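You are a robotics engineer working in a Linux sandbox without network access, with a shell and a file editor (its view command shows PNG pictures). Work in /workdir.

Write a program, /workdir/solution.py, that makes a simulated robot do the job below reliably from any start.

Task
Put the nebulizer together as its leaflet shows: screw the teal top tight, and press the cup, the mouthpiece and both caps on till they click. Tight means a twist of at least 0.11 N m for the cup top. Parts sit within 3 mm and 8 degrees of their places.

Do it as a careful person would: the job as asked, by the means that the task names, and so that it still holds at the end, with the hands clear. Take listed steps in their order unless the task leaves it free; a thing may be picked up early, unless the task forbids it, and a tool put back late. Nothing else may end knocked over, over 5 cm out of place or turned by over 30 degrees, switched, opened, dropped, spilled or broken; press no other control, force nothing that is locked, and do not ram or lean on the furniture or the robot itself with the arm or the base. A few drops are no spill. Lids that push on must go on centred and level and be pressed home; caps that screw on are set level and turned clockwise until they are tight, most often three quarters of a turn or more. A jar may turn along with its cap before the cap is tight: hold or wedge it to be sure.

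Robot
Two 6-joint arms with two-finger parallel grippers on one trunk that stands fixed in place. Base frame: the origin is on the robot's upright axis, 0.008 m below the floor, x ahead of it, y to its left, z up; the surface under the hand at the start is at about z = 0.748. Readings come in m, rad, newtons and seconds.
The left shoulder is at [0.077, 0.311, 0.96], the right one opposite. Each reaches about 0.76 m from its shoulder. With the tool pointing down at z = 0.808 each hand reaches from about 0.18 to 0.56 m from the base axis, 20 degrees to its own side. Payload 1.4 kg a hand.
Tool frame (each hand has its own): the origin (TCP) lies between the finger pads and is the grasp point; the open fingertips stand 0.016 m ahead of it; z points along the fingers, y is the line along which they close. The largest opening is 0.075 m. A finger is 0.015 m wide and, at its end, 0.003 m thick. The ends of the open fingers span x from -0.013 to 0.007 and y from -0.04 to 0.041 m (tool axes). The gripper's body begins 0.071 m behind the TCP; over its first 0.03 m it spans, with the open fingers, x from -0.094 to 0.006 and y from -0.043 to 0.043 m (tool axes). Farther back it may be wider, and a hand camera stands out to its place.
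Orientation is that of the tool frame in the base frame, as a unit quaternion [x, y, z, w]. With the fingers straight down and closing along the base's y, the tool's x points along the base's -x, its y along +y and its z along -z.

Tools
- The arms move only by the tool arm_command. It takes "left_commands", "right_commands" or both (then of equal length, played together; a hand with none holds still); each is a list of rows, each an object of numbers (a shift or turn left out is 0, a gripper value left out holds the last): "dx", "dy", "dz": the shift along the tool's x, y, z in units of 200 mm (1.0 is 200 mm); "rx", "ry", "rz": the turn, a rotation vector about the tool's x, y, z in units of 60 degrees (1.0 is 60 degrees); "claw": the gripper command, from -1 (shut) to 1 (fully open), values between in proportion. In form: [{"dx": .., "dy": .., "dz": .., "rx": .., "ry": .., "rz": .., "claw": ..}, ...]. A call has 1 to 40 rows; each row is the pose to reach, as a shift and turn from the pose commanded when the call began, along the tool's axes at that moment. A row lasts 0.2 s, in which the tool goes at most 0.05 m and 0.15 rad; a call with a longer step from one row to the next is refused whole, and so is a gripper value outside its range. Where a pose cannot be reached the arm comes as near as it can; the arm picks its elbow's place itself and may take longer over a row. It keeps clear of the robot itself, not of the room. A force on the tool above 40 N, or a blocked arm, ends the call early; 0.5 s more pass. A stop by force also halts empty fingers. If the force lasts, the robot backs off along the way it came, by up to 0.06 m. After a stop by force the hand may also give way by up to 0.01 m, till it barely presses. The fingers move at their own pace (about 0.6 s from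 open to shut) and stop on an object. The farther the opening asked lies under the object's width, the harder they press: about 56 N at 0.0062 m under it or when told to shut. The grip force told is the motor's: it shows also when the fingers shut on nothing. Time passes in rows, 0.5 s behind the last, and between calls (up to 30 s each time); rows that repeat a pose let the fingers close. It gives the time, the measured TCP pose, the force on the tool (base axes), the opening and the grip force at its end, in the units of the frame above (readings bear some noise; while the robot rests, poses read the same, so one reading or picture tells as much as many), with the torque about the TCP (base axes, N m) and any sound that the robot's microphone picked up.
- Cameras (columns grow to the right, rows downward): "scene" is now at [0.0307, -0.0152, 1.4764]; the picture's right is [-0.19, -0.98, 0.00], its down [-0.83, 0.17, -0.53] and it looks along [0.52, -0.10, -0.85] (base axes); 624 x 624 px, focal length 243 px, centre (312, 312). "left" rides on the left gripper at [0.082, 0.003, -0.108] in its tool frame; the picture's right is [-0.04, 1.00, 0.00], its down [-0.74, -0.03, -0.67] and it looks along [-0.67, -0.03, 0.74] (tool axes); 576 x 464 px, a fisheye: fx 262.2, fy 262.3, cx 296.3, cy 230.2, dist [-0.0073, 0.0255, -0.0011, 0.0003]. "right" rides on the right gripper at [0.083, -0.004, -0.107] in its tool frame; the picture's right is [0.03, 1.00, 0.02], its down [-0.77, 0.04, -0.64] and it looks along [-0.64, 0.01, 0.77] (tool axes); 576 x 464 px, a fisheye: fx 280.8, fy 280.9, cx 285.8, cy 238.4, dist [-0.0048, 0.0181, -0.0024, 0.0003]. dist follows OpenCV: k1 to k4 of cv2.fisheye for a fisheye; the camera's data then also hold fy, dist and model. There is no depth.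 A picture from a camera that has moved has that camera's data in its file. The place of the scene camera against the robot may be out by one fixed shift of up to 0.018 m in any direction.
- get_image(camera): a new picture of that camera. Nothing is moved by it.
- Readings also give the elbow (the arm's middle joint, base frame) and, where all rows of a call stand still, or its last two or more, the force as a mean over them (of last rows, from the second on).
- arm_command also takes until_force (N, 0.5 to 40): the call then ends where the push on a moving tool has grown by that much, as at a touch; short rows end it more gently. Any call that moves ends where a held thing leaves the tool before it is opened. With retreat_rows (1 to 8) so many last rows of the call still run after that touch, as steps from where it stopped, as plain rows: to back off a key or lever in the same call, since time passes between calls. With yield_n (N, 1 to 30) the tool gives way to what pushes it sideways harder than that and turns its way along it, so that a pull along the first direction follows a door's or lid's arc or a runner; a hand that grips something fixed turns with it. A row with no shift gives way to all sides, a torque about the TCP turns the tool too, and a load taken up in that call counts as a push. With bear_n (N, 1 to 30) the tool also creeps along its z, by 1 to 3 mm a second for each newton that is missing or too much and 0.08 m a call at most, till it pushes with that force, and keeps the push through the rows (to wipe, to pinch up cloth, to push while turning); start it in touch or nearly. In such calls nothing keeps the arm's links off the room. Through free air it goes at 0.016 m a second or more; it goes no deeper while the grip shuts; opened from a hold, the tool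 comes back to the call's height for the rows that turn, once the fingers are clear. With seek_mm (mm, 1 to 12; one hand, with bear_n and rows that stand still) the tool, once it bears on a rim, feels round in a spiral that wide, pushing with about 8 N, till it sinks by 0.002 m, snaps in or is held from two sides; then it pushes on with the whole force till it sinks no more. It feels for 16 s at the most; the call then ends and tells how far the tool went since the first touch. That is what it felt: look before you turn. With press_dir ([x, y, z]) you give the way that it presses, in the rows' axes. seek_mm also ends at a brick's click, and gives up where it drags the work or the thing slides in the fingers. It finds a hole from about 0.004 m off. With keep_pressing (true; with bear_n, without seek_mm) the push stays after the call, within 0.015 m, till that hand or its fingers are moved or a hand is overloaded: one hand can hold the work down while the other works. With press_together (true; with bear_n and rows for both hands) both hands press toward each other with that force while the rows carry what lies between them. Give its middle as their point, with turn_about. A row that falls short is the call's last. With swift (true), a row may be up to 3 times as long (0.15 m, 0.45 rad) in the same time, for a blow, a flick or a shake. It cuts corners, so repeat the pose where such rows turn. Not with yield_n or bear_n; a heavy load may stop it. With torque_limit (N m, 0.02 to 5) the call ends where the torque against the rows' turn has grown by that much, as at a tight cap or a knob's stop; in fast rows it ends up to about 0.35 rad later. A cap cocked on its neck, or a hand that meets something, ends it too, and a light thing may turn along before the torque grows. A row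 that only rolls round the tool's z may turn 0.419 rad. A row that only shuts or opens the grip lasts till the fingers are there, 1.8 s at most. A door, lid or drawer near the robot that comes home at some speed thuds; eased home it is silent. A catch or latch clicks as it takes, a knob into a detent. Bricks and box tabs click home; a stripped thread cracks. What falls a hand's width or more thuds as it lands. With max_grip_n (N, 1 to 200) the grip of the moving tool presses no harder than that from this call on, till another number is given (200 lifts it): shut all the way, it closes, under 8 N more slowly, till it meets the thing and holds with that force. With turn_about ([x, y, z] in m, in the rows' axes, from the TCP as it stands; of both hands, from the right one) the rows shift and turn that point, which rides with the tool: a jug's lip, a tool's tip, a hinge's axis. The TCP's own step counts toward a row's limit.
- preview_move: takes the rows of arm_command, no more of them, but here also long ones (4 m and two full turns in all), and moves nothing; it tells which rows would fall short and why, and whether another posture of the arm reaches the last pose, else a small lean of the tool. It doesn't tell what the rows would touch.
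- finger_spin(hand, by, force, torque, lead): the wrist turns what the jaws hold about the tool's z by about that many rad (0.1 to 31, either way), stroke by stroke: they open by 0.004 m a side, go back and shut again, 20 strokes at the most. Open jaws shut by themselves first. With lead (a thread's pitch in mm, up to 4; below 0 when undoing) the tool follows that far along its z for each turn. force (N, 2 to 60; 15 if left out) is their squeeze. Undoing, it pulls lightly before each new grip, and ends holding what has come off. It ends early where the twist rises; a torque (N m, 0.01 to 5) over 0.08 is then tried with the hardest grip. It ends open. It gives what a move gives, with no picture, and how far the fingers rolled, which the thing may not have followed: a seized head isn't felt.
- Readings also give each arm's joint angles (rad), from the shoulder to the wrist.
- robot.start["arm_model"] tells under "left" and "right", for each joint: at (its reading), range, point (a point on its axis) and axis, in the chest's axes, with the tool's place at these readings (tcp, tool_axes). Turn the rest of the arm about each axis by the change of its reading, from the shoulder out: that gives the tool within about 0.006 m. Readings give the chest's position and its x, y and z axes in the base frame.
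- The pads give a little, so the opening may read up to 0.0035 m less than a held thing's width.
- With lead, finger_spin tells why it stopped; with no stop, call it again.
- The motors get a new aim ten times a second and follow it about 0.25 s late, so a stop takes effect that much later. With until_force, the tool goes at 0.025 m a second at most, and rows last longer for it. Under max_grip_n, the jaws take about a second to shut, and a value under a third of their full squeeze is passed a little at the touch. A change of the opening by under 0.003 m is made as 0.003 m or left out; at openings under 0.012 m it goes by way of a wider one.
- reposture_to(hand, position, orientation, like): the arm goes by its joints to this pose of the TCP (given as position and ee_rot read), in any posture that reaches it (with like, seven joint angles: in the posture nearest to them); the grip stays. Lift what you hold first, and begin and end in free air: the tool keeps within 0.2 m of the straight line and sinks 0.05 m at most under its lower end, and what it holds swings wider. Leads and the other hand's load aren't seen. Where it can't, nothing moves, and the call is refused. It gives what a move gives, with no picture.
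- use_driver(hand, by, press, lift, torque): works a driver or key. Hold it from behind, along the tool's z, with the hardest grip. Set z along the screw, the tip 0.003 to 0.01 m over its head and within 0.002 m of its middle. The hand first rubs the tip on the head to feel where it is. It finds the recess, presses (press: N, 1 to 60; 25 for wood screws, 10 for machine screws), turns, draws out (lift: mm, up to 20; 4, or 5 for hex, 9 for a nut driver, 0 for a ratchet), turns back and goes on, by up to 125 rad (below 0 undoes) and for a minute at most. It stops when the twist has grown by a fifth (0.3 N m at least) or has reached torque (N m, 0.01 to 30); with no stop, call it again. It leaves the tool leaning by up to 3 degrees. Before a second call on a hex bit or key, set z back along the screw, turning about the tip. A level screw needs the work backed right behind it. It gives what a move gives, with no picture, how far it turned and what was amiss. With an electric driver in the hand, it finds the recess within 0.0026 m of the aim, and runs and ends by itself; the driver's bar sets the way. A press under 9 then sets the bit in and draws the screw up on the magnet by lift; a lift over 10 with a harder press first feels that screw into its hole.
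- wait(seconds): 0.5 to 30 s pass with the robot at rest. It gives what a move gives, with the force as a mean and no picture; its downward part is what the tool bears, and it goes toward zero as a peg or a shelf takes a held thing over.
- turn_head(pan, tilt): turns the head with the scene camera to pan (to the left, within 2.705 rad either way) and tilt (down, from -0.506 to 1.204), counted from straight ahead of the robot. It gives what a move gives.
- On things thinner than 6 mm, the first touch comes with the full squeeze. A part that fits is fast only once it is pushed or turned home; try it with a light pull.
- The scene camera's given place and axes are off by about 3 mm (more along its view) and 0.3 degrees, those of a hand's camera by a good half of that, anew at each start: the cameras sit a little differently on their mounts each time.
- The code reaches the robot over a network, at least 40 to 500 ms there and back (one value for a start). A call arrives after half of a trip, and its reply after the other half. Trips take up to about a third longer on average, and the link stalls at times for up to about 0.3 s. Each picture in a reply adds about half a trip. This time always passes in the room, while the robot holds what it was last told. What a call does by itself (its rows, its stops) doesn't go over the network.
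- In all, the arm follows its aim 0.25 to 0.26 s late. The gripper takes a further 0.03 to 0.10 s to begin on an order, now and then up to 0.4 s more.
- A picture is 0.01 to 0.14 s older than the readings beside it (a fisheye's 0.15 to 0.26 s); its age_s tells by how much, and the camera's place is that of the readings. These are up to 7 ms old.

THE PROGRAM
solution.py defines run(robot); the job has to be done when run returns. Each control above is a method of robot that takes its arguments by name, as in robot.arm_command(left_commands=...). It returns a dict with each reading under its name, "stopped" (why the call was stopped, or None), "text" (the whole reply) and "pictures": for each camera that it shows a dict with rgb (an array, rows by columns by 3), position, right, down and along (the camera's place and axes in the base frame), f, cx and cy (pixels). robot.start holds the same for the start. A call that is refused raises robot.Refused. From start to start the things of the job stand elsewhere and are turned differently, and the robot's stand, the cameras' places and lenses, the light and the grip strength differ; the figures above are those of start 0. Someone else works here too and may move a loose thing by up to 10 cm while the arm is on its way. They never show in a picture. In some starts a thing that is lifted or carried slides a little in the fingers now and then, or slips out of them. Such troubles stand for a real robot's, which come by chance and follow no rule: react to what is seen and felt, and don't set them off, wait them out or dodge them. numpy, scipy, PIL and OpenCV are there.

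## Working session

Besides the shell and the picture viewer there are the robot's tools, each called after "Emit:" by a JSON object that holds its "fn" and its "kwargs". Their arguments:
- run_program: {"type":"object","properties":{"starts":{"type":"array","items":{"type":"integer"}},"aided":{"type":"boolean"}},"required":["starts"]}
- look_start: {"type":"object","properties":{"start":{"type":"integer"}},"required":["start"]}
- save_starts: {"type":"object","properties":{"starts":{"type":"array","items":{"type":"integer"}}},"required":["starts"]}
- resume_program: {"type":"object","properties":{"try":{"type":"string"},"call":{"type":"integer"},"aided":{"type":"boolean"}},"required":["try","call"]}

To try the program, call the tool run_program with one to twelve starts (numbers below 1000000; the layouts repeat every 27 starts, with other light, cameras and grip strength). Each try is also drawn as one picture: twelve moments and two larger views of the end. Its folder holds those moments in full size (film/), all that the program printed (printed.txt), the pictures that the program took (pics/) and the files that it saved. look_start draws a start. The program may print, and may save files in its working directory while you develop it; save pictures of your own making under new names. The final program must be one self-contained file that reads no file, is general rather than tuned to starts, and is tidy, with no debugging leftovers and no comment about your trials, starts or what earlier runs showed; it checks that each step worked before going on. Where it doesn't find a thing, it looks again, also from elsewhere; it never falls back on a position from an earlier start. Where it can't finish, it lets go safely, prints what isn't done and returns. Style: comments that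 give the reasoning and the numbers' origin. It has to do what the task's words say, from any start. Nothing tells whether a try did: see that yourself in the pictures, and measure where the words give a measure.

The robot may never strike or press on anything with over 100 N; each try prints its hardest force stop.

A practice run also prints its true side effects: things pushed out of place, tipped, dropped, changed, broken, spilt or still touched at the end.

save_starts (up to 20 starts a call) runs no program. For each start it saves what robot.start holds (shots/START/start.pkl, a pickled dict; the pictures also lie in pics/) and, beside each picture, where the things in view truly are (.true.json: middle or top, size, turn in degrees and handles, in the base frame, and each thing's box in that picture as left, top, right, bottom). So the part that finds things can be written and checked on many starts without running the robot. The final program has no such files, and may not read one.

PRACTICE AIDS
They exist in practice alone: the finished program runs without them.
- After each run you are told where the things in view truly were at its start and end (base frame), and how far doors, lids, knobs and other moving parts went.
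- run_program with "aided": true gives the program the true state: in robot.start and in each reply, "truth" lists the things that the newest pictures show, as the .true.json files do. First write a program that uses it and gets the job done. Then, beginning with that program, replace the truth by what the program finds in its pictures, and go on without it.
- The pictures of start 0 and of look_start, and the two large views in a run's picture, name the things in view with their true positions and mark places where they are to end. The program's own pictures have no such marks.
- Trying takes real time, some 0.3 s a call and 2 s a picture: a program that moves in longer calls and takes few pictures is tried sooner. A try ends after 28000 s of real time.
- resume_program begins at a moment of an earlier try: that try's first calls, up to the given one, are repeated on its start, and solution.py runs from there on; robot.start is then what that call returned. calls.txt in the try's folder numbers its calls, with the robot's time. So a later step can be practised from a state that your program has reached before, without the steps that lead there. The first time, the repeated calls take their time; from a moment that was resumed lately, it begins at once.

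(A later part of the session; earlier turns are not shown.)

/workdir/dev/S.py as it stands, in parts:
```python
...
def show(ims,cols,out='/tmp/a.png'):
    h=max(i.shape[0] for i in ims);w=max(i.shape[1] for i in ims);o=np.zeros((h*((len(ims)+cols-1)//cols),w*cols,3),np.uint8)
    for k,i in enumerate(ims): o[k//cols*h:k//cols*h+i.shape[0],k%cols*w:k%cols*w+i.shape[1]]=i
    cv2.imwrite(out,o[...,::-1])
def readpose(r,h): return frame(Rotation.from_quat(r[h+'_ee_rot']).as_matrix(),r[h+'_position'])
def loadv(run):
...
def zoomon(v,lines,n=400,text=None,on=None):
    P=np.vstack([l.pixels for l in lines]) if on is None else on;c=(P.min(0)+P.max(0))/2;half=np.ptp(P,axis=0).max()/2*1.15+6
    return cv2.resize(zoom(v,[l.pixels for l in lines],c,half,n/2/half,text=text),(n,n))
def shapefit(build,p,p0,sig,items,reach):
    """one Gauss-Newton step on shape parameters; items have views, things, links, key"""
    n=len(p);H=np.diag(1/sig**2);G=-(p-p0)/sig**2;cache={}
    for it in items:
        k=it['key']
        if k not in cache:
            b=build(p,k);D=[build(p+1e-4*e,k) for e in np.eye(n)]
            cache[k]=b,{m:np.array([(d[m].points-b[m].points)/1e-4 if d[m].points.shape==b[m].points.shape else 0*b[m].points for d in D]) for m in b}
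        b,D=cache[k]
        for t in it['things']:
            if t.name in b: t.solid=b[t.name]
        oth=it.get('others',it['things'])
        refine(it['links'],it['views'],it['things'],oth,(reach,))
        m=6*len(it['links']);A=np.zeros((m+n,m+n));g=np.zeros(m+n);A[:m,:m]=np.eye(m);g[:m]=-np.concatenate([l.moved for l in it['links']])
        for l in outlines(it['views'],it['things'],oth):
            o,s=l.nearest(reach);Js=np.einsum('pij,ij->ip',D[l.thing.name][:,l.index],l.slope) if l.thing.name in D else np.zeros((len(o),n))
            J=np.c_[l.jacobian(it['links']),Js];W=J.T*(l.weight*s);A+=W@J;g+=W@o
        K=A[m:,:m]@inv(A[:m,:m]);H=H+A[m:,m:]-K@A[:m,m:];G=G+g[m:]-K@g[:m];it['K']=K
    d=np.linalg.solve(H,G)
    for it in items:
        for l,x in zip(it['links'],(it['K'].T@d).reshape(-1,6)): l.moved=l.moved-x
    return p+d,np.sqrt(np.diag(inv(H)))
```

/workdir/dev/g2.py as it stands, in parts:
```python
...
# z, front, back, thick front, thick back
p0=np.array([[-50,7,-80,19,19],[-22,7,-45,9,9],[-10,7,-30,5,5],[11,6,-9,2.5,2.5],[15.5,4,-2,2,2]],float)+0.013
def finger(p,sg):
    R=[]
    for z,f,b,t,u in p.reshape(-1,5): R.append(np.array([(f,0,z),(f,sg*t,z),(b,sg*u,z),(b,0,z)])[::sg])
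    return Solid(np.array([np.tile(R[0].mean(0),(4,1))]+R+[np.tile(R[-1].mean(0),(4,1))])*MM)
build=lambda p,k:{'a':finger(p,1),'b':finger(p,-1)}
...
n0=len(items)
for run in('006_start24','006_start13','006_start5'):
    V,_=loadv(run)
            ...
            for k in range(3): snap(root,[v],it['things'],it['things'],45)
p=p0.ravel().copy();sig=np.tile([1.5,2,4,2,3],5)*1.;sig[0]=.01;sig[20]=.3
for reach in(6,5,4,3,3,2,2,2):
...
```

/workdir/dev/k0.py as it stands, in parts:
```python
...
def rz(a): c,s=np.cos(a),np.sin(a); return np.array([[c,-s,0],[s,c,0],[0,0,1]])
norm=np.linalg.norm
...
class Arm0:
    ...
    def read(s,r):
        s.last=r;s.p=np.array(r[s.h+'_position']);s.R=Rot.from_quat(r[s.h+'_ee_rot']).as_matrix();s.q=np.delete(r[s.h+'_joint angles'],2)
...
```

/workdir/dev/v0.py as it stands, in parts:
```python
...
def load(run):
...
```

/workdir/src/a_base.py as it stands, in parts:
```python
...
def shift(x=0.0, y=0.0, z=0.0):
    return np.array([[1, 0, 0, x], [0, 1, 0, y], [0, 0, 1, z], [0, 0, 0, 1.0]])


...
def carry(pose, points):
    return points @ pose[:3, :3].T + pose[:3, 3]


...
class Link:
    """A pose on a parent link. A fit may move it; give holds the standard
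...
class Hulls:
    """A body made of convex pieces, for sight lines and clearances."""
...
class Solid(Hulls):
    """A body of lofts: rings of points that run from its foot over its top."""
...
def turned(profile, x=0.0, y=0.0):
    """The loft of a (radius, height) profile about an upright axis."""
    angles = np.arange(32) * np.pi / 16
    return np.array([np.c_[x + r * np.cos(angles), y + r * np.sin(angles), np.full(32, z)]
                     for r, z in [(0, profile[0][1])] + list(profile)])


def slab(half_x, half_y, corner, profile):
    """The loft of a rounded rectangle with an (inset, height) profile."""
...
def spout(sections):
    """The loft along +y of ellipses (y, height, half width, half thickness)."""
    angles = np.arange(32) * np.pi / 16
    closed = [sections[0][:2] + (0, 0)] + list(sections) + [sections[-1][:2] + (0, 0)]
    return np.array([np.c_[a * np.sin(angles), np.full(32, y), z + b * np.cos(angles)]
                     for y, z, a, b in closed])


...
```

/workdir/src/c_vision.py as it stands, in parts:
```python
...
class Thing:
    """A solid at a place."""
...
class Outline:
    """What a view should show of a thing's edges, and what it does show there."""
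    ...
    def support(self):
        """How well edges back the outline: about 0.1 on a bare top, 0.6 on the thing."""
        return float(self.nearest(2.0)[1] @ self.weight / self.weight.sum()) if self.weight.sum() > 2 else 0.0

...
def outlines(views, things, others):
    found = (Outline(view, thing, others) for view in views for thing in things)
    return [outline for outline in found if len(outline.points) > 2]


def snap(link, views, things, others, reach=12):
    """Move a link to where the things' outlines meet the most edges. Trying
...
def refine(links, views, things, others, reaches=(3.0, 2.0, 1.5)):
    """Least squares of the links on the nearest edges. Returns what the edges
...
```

View /tmp/a.png

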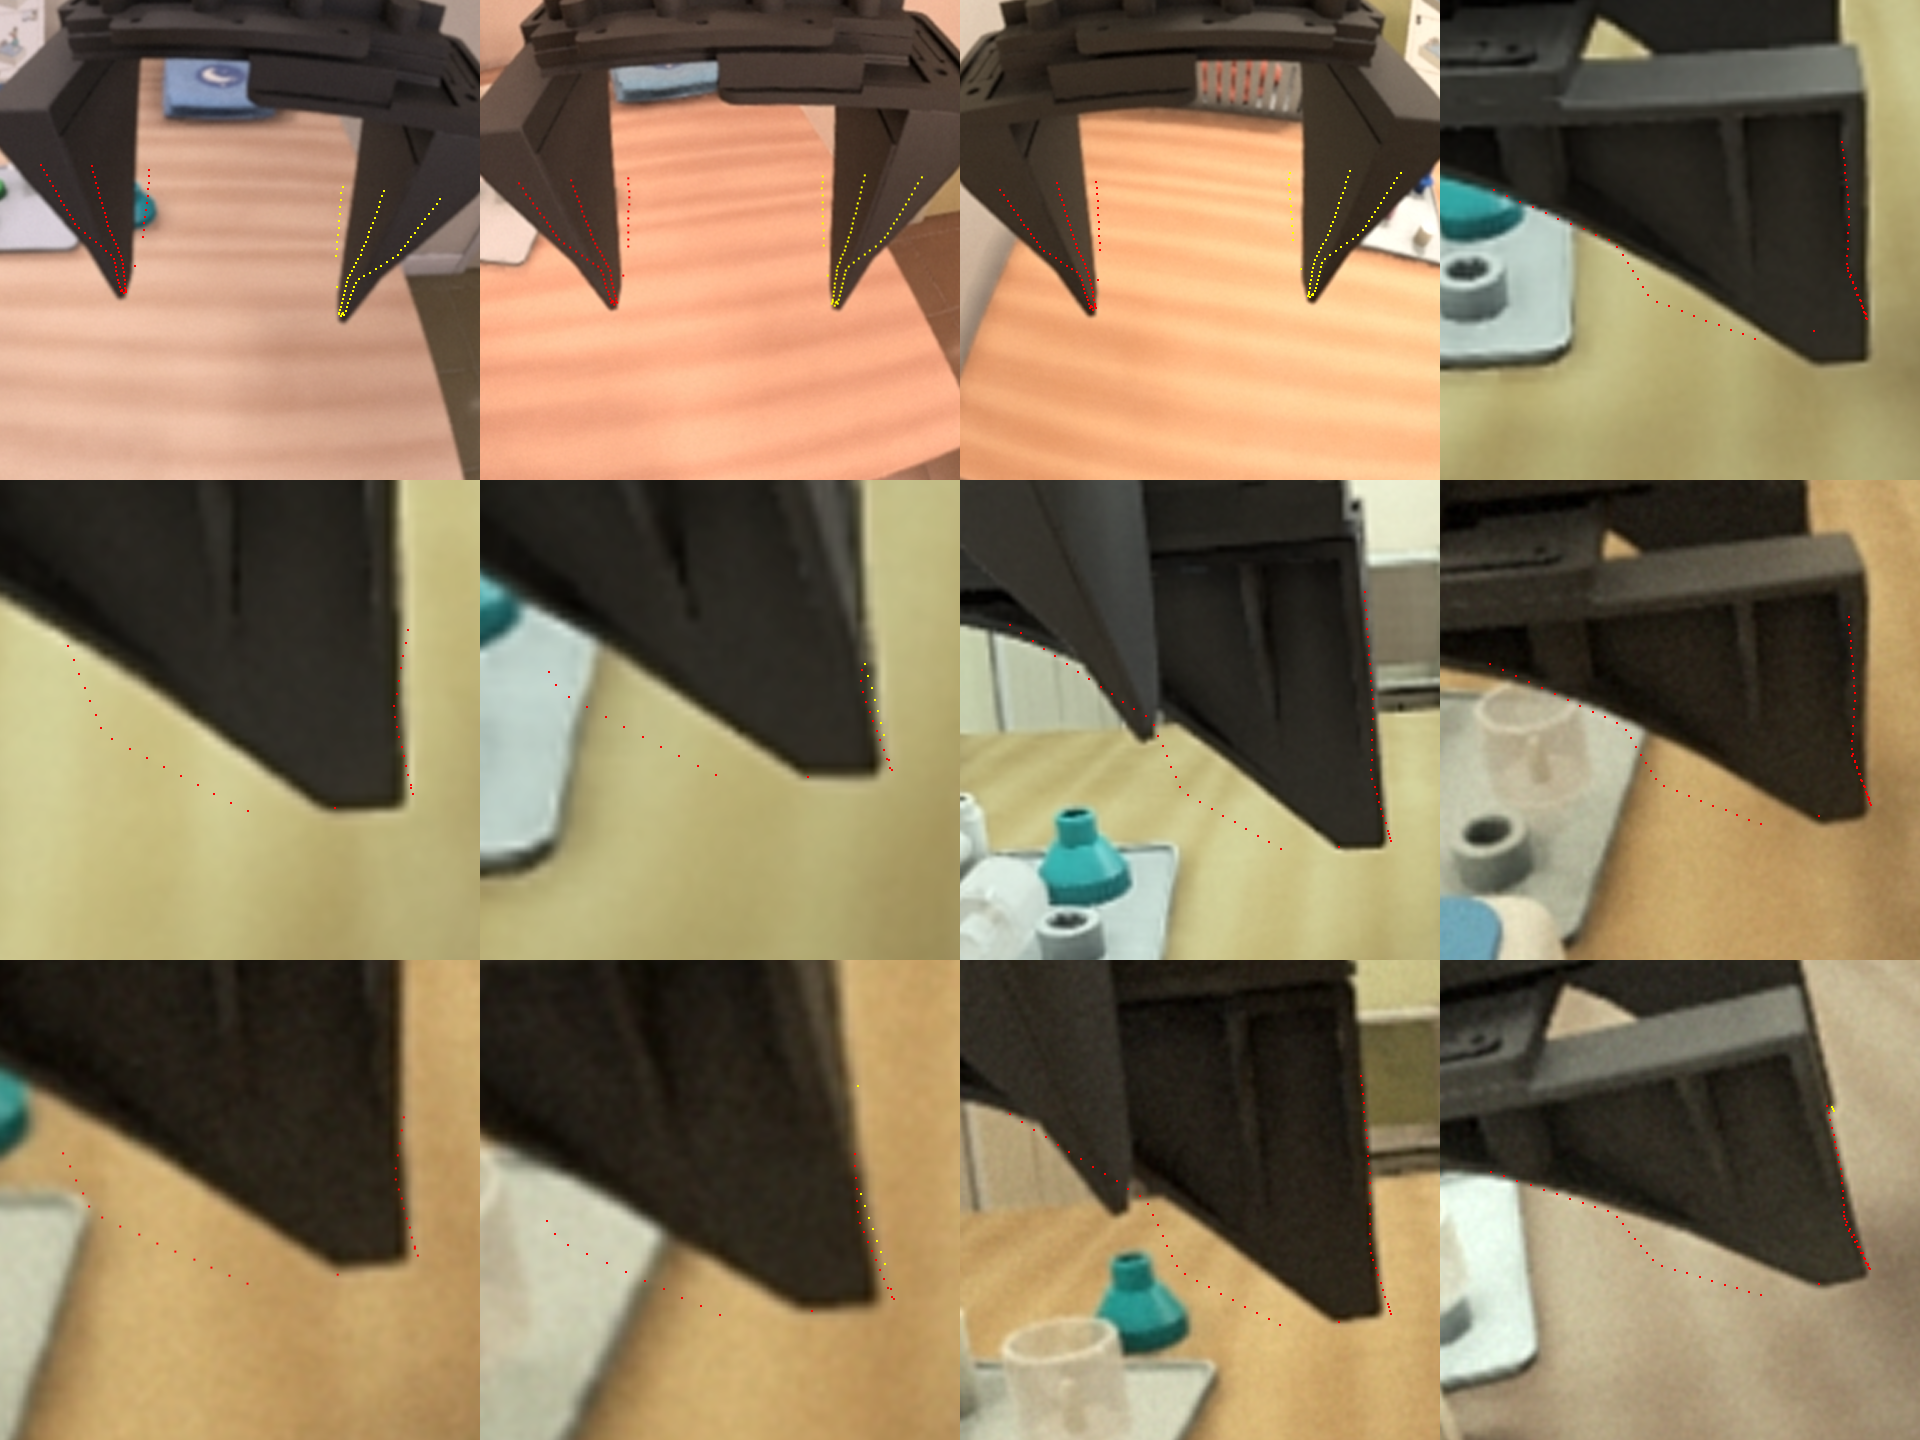

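```bash
cd /workdir/dev; sed -i 's/\[:,l.index\],l.slope)/[:,l.index],l.slope@l.thing.pose[:3,:3])/' S.py; time python g2.py
```

```text
[[-49.99  11.58 -79.99  17.78  19.01]
 [-17.36   8.87 -28.25   7.15   9.01]
 [-11.05   7.69 -25.25   6.33   5.01]
 [ 14.49   6.85  -5.85   2.52   2.51]
 [ 15.34   3.89  -1.96   2.01   2.01]]
[[0.01 0.24 4.   0.11 3.  ]
 [0.66 0.26 0.48 0.2  3.  ]
 [0.48 0.26 0.41 0.1  3.  ]
 [0.27 0.26 0.31 0.08 3.  ]
 [0.2  0.61 1.15 2.   3.  ]]
[0.52 0.19 0.23 0.01 0.04 0.03] [1.25 1.09 2.25 0.08 0.14 0.17] [3.83 3.23 6.58 0.17 0.33 0.41]
[0.69 0.69 0.69 0.7  0.7  0.7  0.71 0.71 0.71 0.71] 0.7329863476921314
real	0m7.063s
user	0m8.685s
sys	0m0.738s
```

View /tmp/a.png

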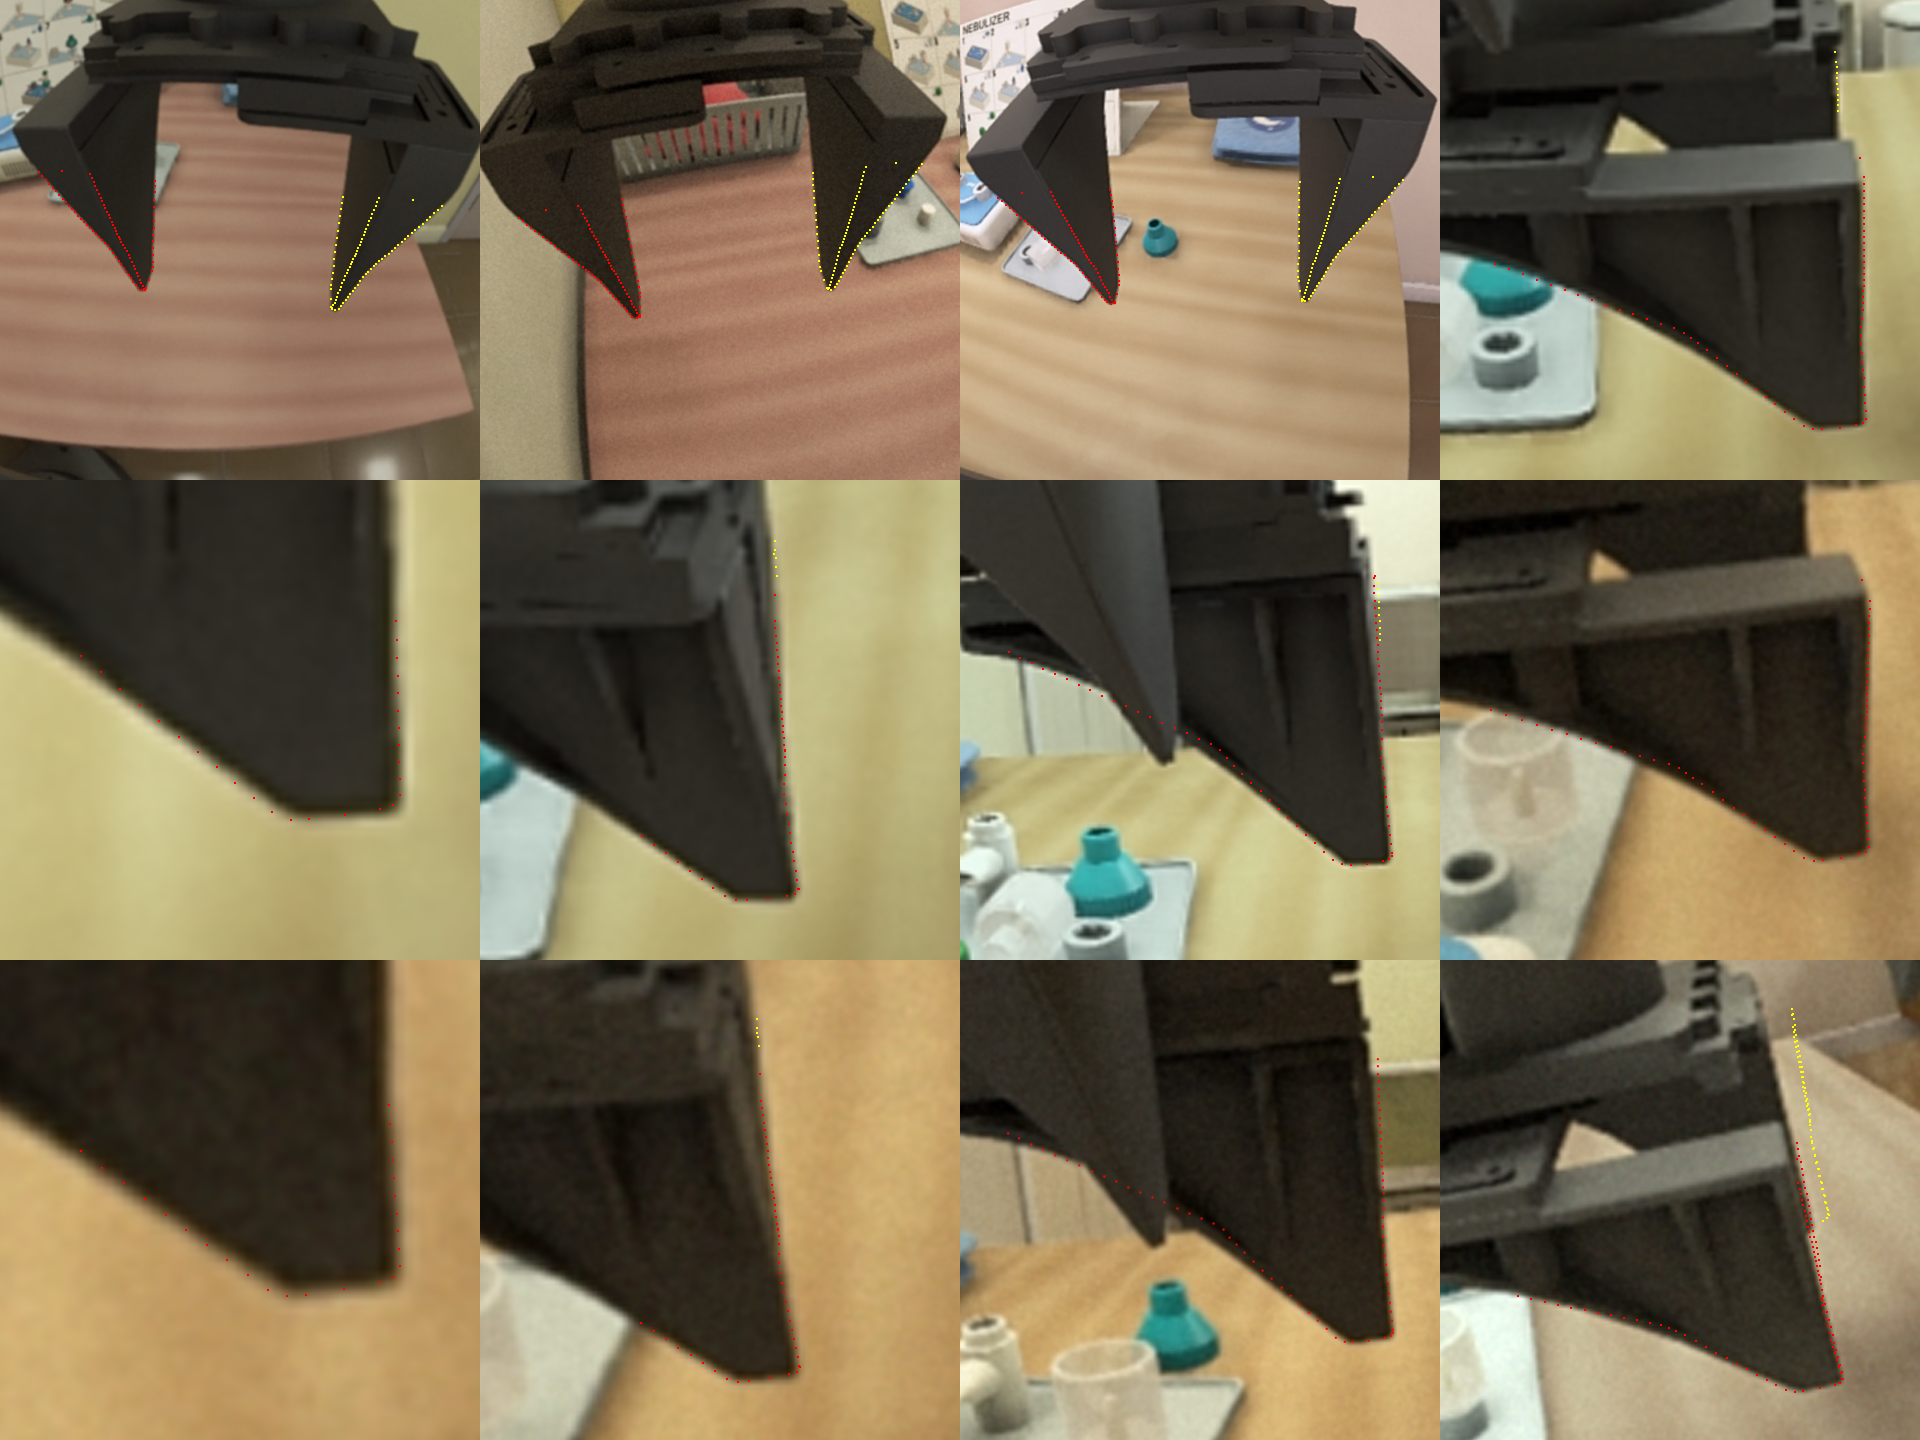

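```bash
cd /workdir/dev; python - <<'E'
s=open('g2.py').read()
s=s.replace("p0=np.array([[-50,7,-80,19,19],[-22,7,-45,9,9],[-10,7,-30,5,5],[11,6,-9,2.5,2.5],[15.5,4,-2,2,2]],float)","p0=np.array([[-50,7,-80,19,19],[-17,7,-35,7.5,7.5],[15.3,6,-4.5,2.4,2.4]],float)")
s=s.replace("sig=np.tile([1.5,2,4,2,3],5)*1.;sig[0]=.01;sig[20]=.3","sig=np.tile([1.5,.01,4,2,3],3)*1.;sig[0]=.01;sig[10]=.1;sig[11]=.5")
s=s.replace("    return Solid(np.array([np.tile(R[0].mean(0),(4,1))]+R+[np.tile(R[-1].mean(0),(4,1))])*MM)","    s=Solid(np.array([np.tile(R[0].mean(0),(4,1))]+R+[np.tile(R[-1].mean(0),(4,1))])*MM);s.sharp[:]=False;return s")
open('g2.py','w').write(s)
E
python g2.py; python - <<'E'
import json,numpy as np
np.set_printoptions(precision=1,suppress=True,linewidth=200)
for s in range(27):
    T={}
    for k in (s,s+27):
      for c in('scene','left','right'):
        try: T.update({t['name']:t for t in json.load(open(f'../shots/{k}/pics/000_{c}.true.json'))['things']})
        except FileNotFoundError: pass
    C=T['nebulizer compressor'];sc=C['size'][0]/.19;o=f'{s} {sc:.3f}'
    for tr,ns in(('nebulizer filter tray',('mist baffle','saline vial','air filter','filter cap')),('nebulizer cup tray',('mouthpiece','medicine cup','valve cap','cup top'))):
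        if tr not in T: o+=' | none';continue
        t=T[tr];a=np.radians(t['yaw']);R=np.array([[np.cos(a),-np.sin(a)],[np.sin(a),np.cos(a)]]);o+=f" | {t['yaw']-C['yaw']:.0f} h{t['size'][2]/sc*1e3:.0f}"
        for n in ns:
            if n in T: o+=f" {n.split()[-1][:3]}{((np.array(T[n]['centre'][:2])-t['centre'][:2])@R/sc*1e3).round().astype(int)}z{(T[n]['foot_top_z'][0]-t['foot_top_z'][0])*1e3:.0f}"+(f" y{(T[n]['yaw']-t['yaw'])%360:.0f} t{T[n]['tilt']}" if n=='mouthpiece' else '')
    print(o)
E
```

```text
[[-49.99   7.01 -73.79  22.52  19.01]
 [-13.02   7.01 -27.05   7.01   7.51]
 [ 15.31   6.04  -5.74   2.65   2.41]]
[[0.01 0.01 3.84 0.17 3.  ]
 [0.27 0.01 0.34 0.11 3.  ]
 [0.09 0.16 0.22 0.07 3.  ]]
[ 0.53  0.42  0.55 -0.01  0.04  0.03] [1.13 1.09 2.24 0.05 0.04 0.07] [3.35 3.49 6.91 0.13 0.16 0.3 ]
[0.81 0.82 0.82 0.83 0.83 0.83 0.83 0.83 0.83 0.83] 0.8579011504809587
0 0.942 | 15 h18 baf[44 47]z3 via[-64  30]z3 fil[ 14 -34]z3 cap[-50 -53]z3 | 23 h21 mou[19 39]z2 y270 t2 cup[ -9 -47]z0 cap[-63  27]z3 top[ 47 -40]z3
1 0.953 | none | -6 h21 mou[21 37]z2 y270 t2 cup[  8 -38]z4 cap[-67  19]z4 top[161  30]z0
2 1.000 | 5 h18 baf[24 11]z4 via[-44  13]z4 fil[ 42 -37]z4 cap[-30 -26]z4 | none
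3 1.037 | none | 21 h21 mou[20 38]z3 y270 t2 cup[-42 -33]z5 cap[-65  34]z4 top[ 40 -40]z4
4 0.963 | 3 h18 baf[69 23]z4 via[ 2 15]z4 fil[ 34 -54]z4 cap[-43  -8]z4 | 20 h21 mou[20 38]z3 y270 t2 cup[ 44 -18]z4 cap[-45  26]z4 top[148 -46]z0
5 0.963 | 17 h18 baf[45 10]z4 via[-24 -10]z4 fil[ 42 -36]z4 cap[-63 -29]z4 | 11 h21 mou[ 2 27]z3 y261 t90 cup[-42 -33]z5 cap[-67  48]z4 top[124 -21]z0
6 0.958 | 6 h18 baf[54 36]z4 via[-69  44]z4 fil[ 51 -53]z4 cap[-60 -38]z4 | -8 h21 mou[20 37]z3 y270 t2 cup[-42 -35]z5 cap[-48  28]z4 top[139  43]z0
7 0.979 | -15 h18 baf[30 22]z4 via[-42  37]z4 fil[  4 -47]z4 cap[-49  -2]z4 | -2 h21 mou[15 32]z3 y352 t90 cup[-39 -59]z2 cap[-67  54]z4 top[ 24 -41]z4
8 1.011 | none | -12 h21 mou[19 38]z2 y270 t2 cup[-43 -34]z5 cap[-65  12]z4 top[ 27 -46]z4
9 0.989 | -7 h18 baf[56  2]z4 via[ 1 21]z4 fil[  2 -61]z4 cap[-48 -55]z4 | -8 h21 mou[20 39]z2 y270 t2 cup[ 26 -40]z4 cap[-52  22]z4 top[154  -3]z0
10 0.968 | 6 h18 baf[32 12]z4 via[-97  31]z0 fil[ -6 -36]z4 cap[-49   8]z4 | -4 h21 mou[20 38]z3 y270 t2 cup[-43 -35]z5 cap[-59  46]z4 top[ 56 -47]z4
11 1.053 | -5 h18 baf[64 46]z4 via[-21  15]z4 fil[ 42 -36]z4 cap[-28 -31]z4 | -3 h21 mou[20 38]z2 y270 t2 cup[-43 -34]z5 cap[-53  14]z4 top[122 -18]z0
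12 1.079 | none | -17 h21 mou[21 57]z4 y38 t90 cup[11 -4]z-1 cap[-47  38]z5 top[ 49 -40]z5
13 1.021 | 12 h18 baf[17 25]z4 via[-17  47]z4 fil[ 16 -38]z4 cap[-39  -4]z4 | -8 h21 mou[21 37]z2 y270 t2 cup[-14 -49]z4 cap[-66  51]z4 top[134 -21]z0
14 1.026 | -2 h18 baf[32 26]z4 via[-67  24]z4 fil[ 32 -16]z4 cap[-65 -18]z4 | 17 h21 mou[20 38]z2 y270 t2 cup[-41 -34]z5 cap[-49  47]z4 top[127 -31]z0
15 1.026 | -32 h18 baf[34 27]z4 via[-60  19]z4 fil[ 58 -16]z4 cap[-7 54]z4 | -18 h21 mou[19 38]z2 y270 t2 cup[-42 -34]z5 cap[-44  20]z4 top[142 -20]z0
16 1.084 | -2 h18 baf[22  2]z4 via[-38  19]z4 fil[ 42 -36]z4 cap[-60 -51]z4 | -5 h21 mou[20 38]z2 y270 t2 cup[-42 -33]z5 cap[-62  35]z4 top[ 19 -38]z4
17 1.074 | 11 h18 baf[ 1 38]z4 via[-92 -24]z0 fil[ 43 -36]z4 cap[-57 -34]z4 | -2 h21 mou[19 38]z2 y270 t2 cup[-59 -51]z3 cap[-47  34]z4 top[117   0]z0
18 0.926 | -7 h18 baf[56 36]z4 via[-103  -29]z0 fil[ 24 -18]z4 cap[-54 -48]z4 | -5 h21 mou[20 38]z2 y270 t2 cup[-42 -34]z5 cap[-49  48]z4 top[126 -49]z0
19 1.021 | 24 h18 baf[44 48]z4 via[17 14]z4 fil[ 27 -35]z4 cap[-64 -23]z4 | 3 h21 mou[20 37]z2 y270 t2 cup[-43 -35]z5 cap[-50  52]z4 top[ 21 -17]z4
20 0.932 | none | 3 h21 mou[20 38]z2 y270 t2 cup[-42 -34]z5 cap[-66  30]z4 top[143 -16]z0
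21 0.942 | none | -2 h21 mou[20 38]z3 y270 t2 cup[ -3 -23]z4 cap[-67  43]z4 top[141  50]z0
22 1.005 | -7 h18 baf[27 31]z5 via[-8 30]z5 fil[ 29 -26]z5 cap[-56 -17]z5 | -19 h21 mou[20 38]z3 y270 t2 cup[-42 -34]z6 cap[-49  46]z5 top[ 22 -30]z5
23 1.058 | -4 h18 baf[19  9]z5 via[-58   9]z5 fil[ 42 -36]z5 cap[-32 -23]z5 | -7 h21 mou[20 37]z3 y270 t2 cup[-42 -34]z6 cap[-45  49]z5 top[113  36]z0
24 1.000 | 5 h18 baf[47 -2]z4 via[-27  -7]z4 fil[ 19 -32]z4 cap[-55 -29]z4 | 7 h21 mou[20 39]z2 y268 t2 cup[-46   1]z4 cap[-56  39]z4 top[ 34 -28]z4
25 0.995 | -14 h18 baf[60 51]z4 via[  6 -17]z4 fil[ 48 -45]z4 cap[-64 -48]z4 | -21 h21 mou[19 38]z2 y270 t3 cup[-42 -35]z5 cap[-59  18]z4 top[ 50 -19]z4
26 1.021 | none | 4 h21 mou[20 38]z3 y270 t2 cup[ -8 -23]z4 cap[-60  24]z4 top[128 -51]z0
```

```bash
cd /workdir/dev; cat > sh.py <<'E'
from S import *
def finger(sg):
    R=[np.array([(f,0,z),(f,sg*t,z),(b,sg*t,z),(b,0,z)])[::sg] for z,f,b,t in((-50,7,-74,22.5),(-13,7,-27,7),(15.3,6,-5.7,2.6))]
    s=Solid(np.array([np.tile(R[0].mean(0),(4,1))]+R+[np.tile(R[-1].mean(0),(4,1))])*MM);s.sharp[:]=False;return s
FG={1:finger(1),-1:finger(-1)}
BODY=Hulls([box((-96,8),(-62,62),(-80,-46))*MM,box((-80,-8),(-36,36),(-200,-70))*MM])
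def prep(V):
    for h in('left','right'):
        W=[v for v in V if v.name==h];mount=None
        for v in W:
            T=readpose(v.r,h);w=v.r[h+'_gripper_width']
            v.tool=Link(T);fg=[Thing(f'f{s}',FG[s],Link(shift(y=s*w/2),v.tool)) for s in(1,-1)];b=Thing('body',BODY,v.tool)
            if mount is None:
                v.link=Link(inv(T)@v.told,v.tool,(1.5,1.5,2.5,.15,.15,.15));v.blockers=[(b,0)]
                snap(v.link,[v],fg,fg,16);refine([v.link],[v],fg,fg);mount=v.link.local
            v.mount=mount;v.read=T;setcam(v,T@mount,(5,5,5,2.5,2.5,2.5))
def setcam(v,P,give):
    v.link=Link(P,give=give);t=Link(inv(v.mount),v.link);w=v.r[v.name+'_gripper_width']
    v.blockers=[(Thing('f',FG[s],Link(shift(y=s*w/2),t)),.0015) for s in(1,-1)]+[(Thing('b',BODY,t),.002)]
cp0=np.array([95,65,20,2,4,8,60, 85,55,15,62, -57,27,13,14,10.8, -57,-27.7,11,14,8.5, 48.8,8.5,16,81,9.2],float)+.013
def comp(p,s):
    a,b,r,z0,c0,c1,z1=p[:7]*MM*s;q=p*MM*s
    L=[slab(a,b,r,[(c0,z0),(c0*.29,z0+c0*.29),(0,z0+c0),(0,z1-c1),(c1*.134,z1-c1*.5),(c1*.5,z1-c1*.134),(c1,z1)]),slab(*q[7:10],[(0,z1),(0,q[10])])]
    for i in range(3):
        x,y,R,h,ri=q[11+5*i:16+5*i];t=h if i==2 else q[10]+h
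        L.append(turned([(R,q[10]),(R,t),(ri,t),(ri,t-.002)],x,y))
    o=Solid(*L);o.sharp&=o.points[:,2]>q[10]+.001
    return {'c':o}
E
cat > g3.py <<'E'
from sh import *
items=[];t0=time.time()
for run in('005_start2','005_start24','005_start13'):
    V,T=loadv(run);V=[v for v in V if v.name!='scene'];prep(V)
    for v in V:
        c=v.truth.get('nebulizer compressor') or T['nebulizer compressor'];s=c['size'][0]/.19
        th=Thing('c',comp(cp0,s)['c'] if not items or items[-1]['key']!=s else th.solid,Link(shift(*c['centre'][:2],c['foot_top_z'][0])@rz(c['yaw']*DEG)))
        snap(v.link,[v],[th],[],45);setcam(v,v.link.pose,(4,4,4,1,1,1));snap(v.link,[v],[th],[],16);setcam(v,v.link.pose,(10,10,10,3,3,3));refine([v.link],[v],[th],[],(5,4,3,3))
        items.append(dict(views=[v],things=[th],links=[v.link],key=s))
print(time.time()-t0)
sup=lambda it:Outline(it['views'][0],it['things'][0]).support()
print(np.array([sup(i) for i in items]))
p=cp0.copy();sig=np.full(len(p),2.);sig[[0,24]]=.01
for reach in(4,3,3,2,2,2,1.5,1.5): p,sd=shapefit(comp,p,cp0,sig,[i for i in items if sup(i)>.25],reach)
print(p,sd,sep='\n');S_=np.array([sup(i) for i in items]);print(S_);np.save('/tmp/cp.npy',p)
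show([zoomon(it['views'][0],outlines(it['views'],it['things'],[]),600) for it in [items[i] for i in np.argsort(S_)[[0,4,12,30,50,-1]]]],3)
E
time python g3.py
```

```text
9.244895696640015
[0.61 0.63 0.55 0.64 0.66 0.56 0.62 0.6  0.61 0.64 0.61 0.56 0.61 0.63 0.64 0.61 0.61 0.61 0.6  0.55 0.63 0.61 0.55 0.6  0.55 0.6  0.6  0.6  0.64 0.52 0.6  0.62 0.56 0.55 0.6  0.61 0.64 0.57 0.63 0.6  0.66 0.61 0.55
 0.58 0.64 0.6  0.56 0.56 0.62 0.52 0.58 0.56 0.6  0.55 0.6  0.51 0.63 0.63 0.52 0.63 0.68 0.57 0.61 0.59 0.62 0.66 0.59 0.54 0.61 0.66 0.67 0.64 0.6  0.64 0.68 0.61 0.52 0.56 0.67 0.65 0.62 0.55 0.62 0.62]
[ 95.01  64.97  11.85   7.1    6.2   10.48  56.81  83.58  53.44  13.14  61.24 -56.12  26.38  13.09  13.33   9.98 -56.14 -27.69  10.99  13.75   7.66  48.09   8.27  15.97  81.01   8.63]
[0.01 0.05 0.14 0.48 0.57 0.15 0.08 0.05 0.05 0.12 0.05 0.05 0.06 0.03 0.06 0.05 0.05 0.06 0.03 0.06 0.04 0.04 0.06 0.02 0.01 0.05]
[0.76 0.76 0.72 0.78 0.78 0.75 0.74 0.77 0.76 0.76 0.74 0.74 0.76 0.79 0.78 0.77 0.74 0.77 0.73 0.75 0.78 0.76 0.74 0.74 0.75 0.75 0.78 0.77 0.79 0.72 0.79 0.76 0.76 0.73 0.78 0.76 0.74 0.73 0.78 0.77 0.79 0.76 0.72
 0.74 0.77 0.74 0.73 0.74 0.77 0.71 0.75 0.7  0.76 0.76 0.73 0.71 0.79 0.78 0.71 0.78 0.78 0.77 0.77 0.77 0.75 0.77 0.77 0.74 0.78 0.79 0.82 0.8  0.76 0.81 0.79 0.75 0.74 0.76 0.79 0.8  0.77 0.74 0.79 0.76]
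real	0m21.104s
user	0m29.265s
sys	0m0.690s
```

View /tmp/a.png

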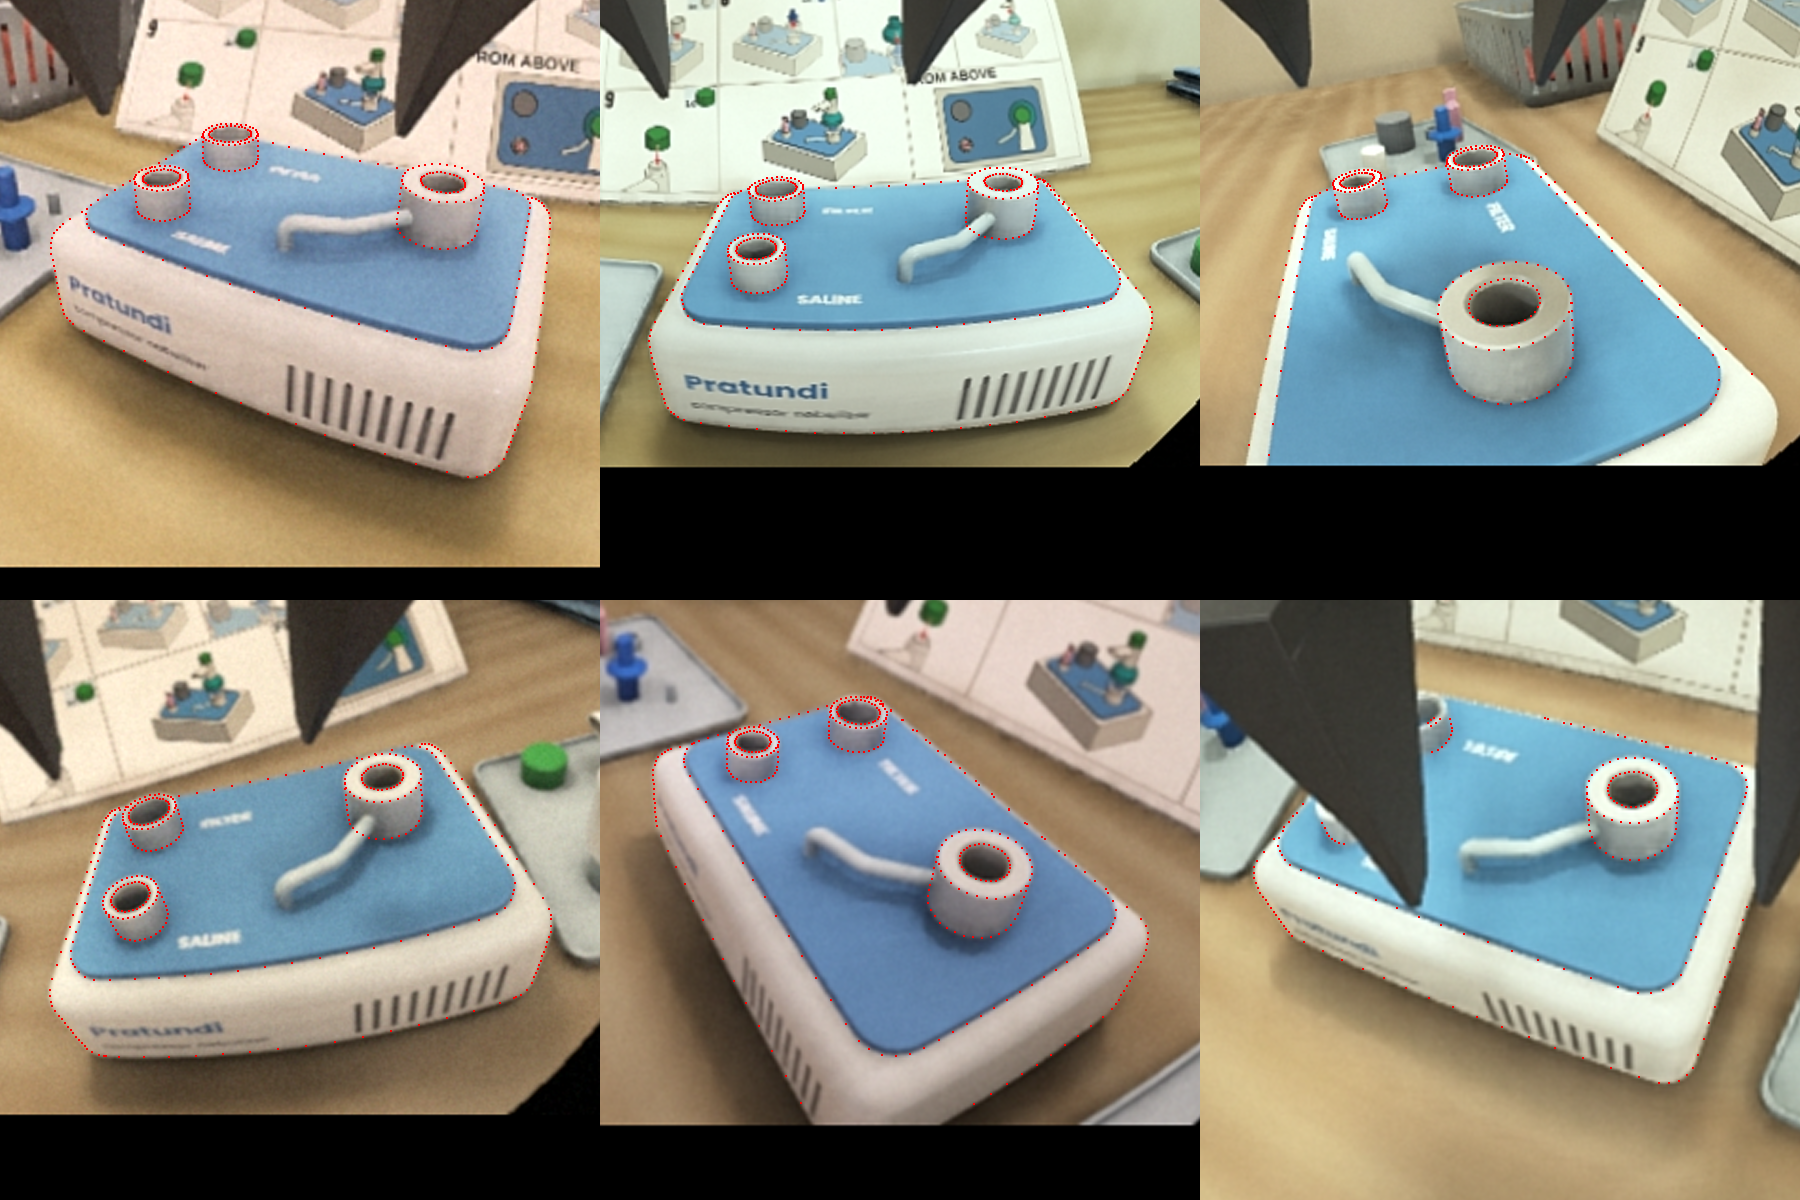

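```bash
cd /workdir/dev; cat >> sh.py <<'E'
CP=np.array([95,65,12,7,6.2,10.5,56.8,83.6,53.4,13.1,61.2,-56.1,26.4,13.1,13.4,10,-56.1,-27.7,11,13.75,7.7,48.1,8.3,16,81,8.6])
PP={'nebulizer filter tray':[85,75,10,7,2.5,-42,38,9.5,14,7.5,42,38,3,18],
'nebulizer cup tray':[85,75,10,7,2.5,-42,-34,15,21,9,41,38,10,17],
'air filter':[10,26,1],'filter cap':[17,32,1],'saline vial':[7,34,3.5,38,6,1.2,50],'mist baffle':[7,20,14,22,24.5,6,46],
'medicine cup':[8,16,16,20,21,20,56,17.5],'cup top':[24,12,13.5,28,10.5,42,8],'mouthpiece':[14,40,11.5,50,8.5,30,10,7,56,30,14,6],'valve cap':[14.5,16,1]}
NM=list(PP);pp0=np.concatenate([PP[n] for n in NM])+.013;IX=np.cumsum([0]+[len(PP[n]) for n in NM])
def part(n,p,s):
    q=p*MM*s
    if 'tray' in n:
        f=.004*s;t=slab(*q[:3],[(0,0),(0,f),(0,q[3]),(q[4],q[3]),(q[4],f)])
        o=Solid(t,turned([(q[7],f),(q[7],q[8]),(q[9],q[8]),(q[9],f)],*q[5:7]),turned([(q[12],f),(q[12],q[13]),(0,q[13])],*q[10:12]));o.planes=o.planes[:,[0,2,3]];return o
    if n in('air filter','filter cap','valve cap'): return Solid(turned([(q[0],0),(q[0],q[1]),(0,q[1])]))
    if n=='saline vial': return Solid(turned([(q[0],0),(q[0],q[1]),(q[2],q[3]),(0,q[3])]))
    if n=='mist baffle': return Solid(turned([(q[0],0),(q[0],q[1]),(q[2],q[1]),(q[2],q[3]),(q[5],q[4]),(q[5],q[6]),(0,q[6])]))
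    if n=='medicine cup': return Solid(turned([(q[0],0),(q[0],q[1]),(q[2],q[1]),(q[3],q[4]),(q[5],q[6]),(q[7],q[6]),(q[7],q[4])]))
    if n=='cup top': return Solid(turned([(q[0],0),(q[0],q[1]),(q[2],q[3]),(q[4],q[3]),(q[4],q[5]),(q[6],q[5]),(q[6],q[3])]))
    if n=='mouthpiece': return Solid(turned([(q[0],0),(q[0],q[1]),(q[2],q[1]),(q[2],q[3]),(q[4],q[3]),(q[4],q[1])]),carry(rz(np.pi),spout([(.008*s,*q[5:8]),tuple(q[8:12])])))
def truepose(t,s):
    if t['tilt']>10: return None
    P=shift(*t['centre'])@rz(t['yaw']*DEG)@shift(z=-t['size'][2]/2)
    return P@shift(y=.021*s) if t['name']=='mouthpiece' else P
E
cat > g4.py <<'E'
from sh import *
import functools
items=[];t0=time.time()
@functools.lru_cache(None)
def pc(n,p,s): return part(n,np.array(p),s)
def build(p,s): return {n:pc(n,tuple(p[IX[i]:IX[i+1]]),s) for i,n in enumerate(NM)}
for run in('006_start24','006_start13','006_start5','008_start3','008_start8'):
    V,T=loadv(run);V=[v for v in V if v.name!='scene'];prep(V);c=T['nebulizer compressor'];s=c['size'][0]/.19;B=build(pp0,s)
    th=[Thing('c',comp(CP,s)['c'],Link(truepose(c,s),give=(.3,.3,.3,0,0,.3)))]+[Thing(n,B[n],Link(truepose(T[n],s),give=(1,1,.5,2,2,1) if n in('mouthpiece','medicine cup') else (.5,.5,.3,0,0,.3))) for n in NM if T[n]['tilt']<10]
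    W=[]
    for v in V:
        o='left' if v.name=='right' else 'right'
        if norm(readpose(v.r,o)[:3,3]-v.told[:3,3])<.3 or any(norm(np.subtract(t['centre'],T[n]['centre']))>.002 for n,t in v.truth.items()): continue
        big=th[:3];snap(v.link,[v],th,th,45);setcam(v,v.link.pose,(4,4,4,1,1,1));snap(v.link,[v],th,th,16);setcam(v,v.link.pose,(10,10,10,3,3,3));refine([v.link],[v],th,th,(5,4,3,3))
        L=outlines([v],th,th);q=np.average([l.support() for l in L],weights=[l.weight.sum() for l in L]);print(round(q,2),end=' ')
        if q>.38: W.append(v)
    print();items.append(dict(views=W,things=th,links=[v.link for v in W]+[t.link for t in th],key=s))
print(time.time()-t0)
p=pp0.copy();sig=np.full(len(p),2.)
for reach in(5,4,3,3,2,2,2): p,sd=shapefit(build,p,pp0,sig,items,reach);pc.cache_clear()
for i,n in enumerate(NM): print(n,p[IX[i]:IX[i+1]],sd[IX[i]:IX[i+1]])
ims=[]
for n in NM:
    for it in items[:2]:
        L=outlines(it['views'],[t for t in it['things'] if t.name==n],it['things']) or outlines(items[2]['views'],[t for t in items[2]['things'] if t.name==n],items[2]['things']);l=max(L,key=lambda l:l.weight.sum());ims.append(zoomon(l.view,[l],380,f'{l.support():.2f}'))
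show(ims,5)
E
time python g4.py
```

```text
0.68 0.69 0.69 0.57 0.59 0.53 0.57 0.54 0.59 0.62 0.61 0.59 0.55 0.5 0.56 0.49 0.55 0.56 0.57 0.62 0.62 0.62 
0.61 0.6 0.6 0.56 0.56 0.5 0.54 0.49 0.57 0.46 0.57 0.58 0.57 0.47 0.55 0.47 0.59 0.54 0.66 0.64 0.64 0.53 
0.66 0.66 0.66 0.59 0.56 0.52 0.51 0.55 0.52 0.59 0.6 0.53 0.56 0.55 0.54 0.55 0.59 0.55 0.56 0.55 
0.67 0.64 0.65 0.65 0.68 0.64 0.54 0.65 0.63 0.66 
0.61 0.55 0.59 0.62 0.63 0.59 0.49 0.59 0.58 0.67 
24.434677600860596
nebulizer filter tray [ 85.29  75.16  12.08   7.28   2.03 -41.7   35.91   8.34  13.81   8.29  42.29  36.15   3.67  18.38] [0.06 0.06 0.16 0.07 0.04 0.06 0.1  0.05 0.13 0.05 0.1  0.12 0.06 0.27]
nebulizer cup tray [ 84.98  75.46  12.49   6.28   1.82 -42.08 -34.72  14.85  20.57   9.37  41.75  36.23  10.13  18.93] [0.06 0.06 0.18 0.09 0.04 0.09 0.08 0.05 0.16 0.07 0.15 0.22 0.11 0.3 ]
air filter [ 9.74 25.06  1.01] [0.03 0.2  2.  ]
filter cap [17.08 31.04  1.01] [0.04 0.2  2.  ]
saline vial [ 6.75 33.96  4.03 37.55  6.01  1.21 50.01] [0.04 0.24 0.15 0.25 2.   2.   2.  ]
mist baffle [ 7.66 22.85 14.13 23.31 25.74  5.78 45.1 ] [0.07 0.2  0.04 0.19 0.24 0.03 0.19]
medicine cup [ 8.35 14.94 15.34 19.93 21.34 19.82 55.88 16.85] [0.85 0.9  0.91 0.1  0.4  0.05 0.28 0.07]
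cup top [24.25 11.36 13.94 26.64 10.35 41.31  7.19] [0.07 0.29 0.08 0.21 0.04 0.17 0.05]
mouthpiece [14.14 42.33 10.48 50.01  7.57 26.57  8.98  8.99 56.34 38.02 13.43  4.22] [0.04 0.3  0.05 0.28 0.06 0.63 0.24 1.33 0.09 0.33 0.14 0.2 ]
valve cap [14.39 14.33  1.01] [0.04 0.19 2.  ]
real	1m7.765s
user	1m48.550s
sys	0m2.394s
```

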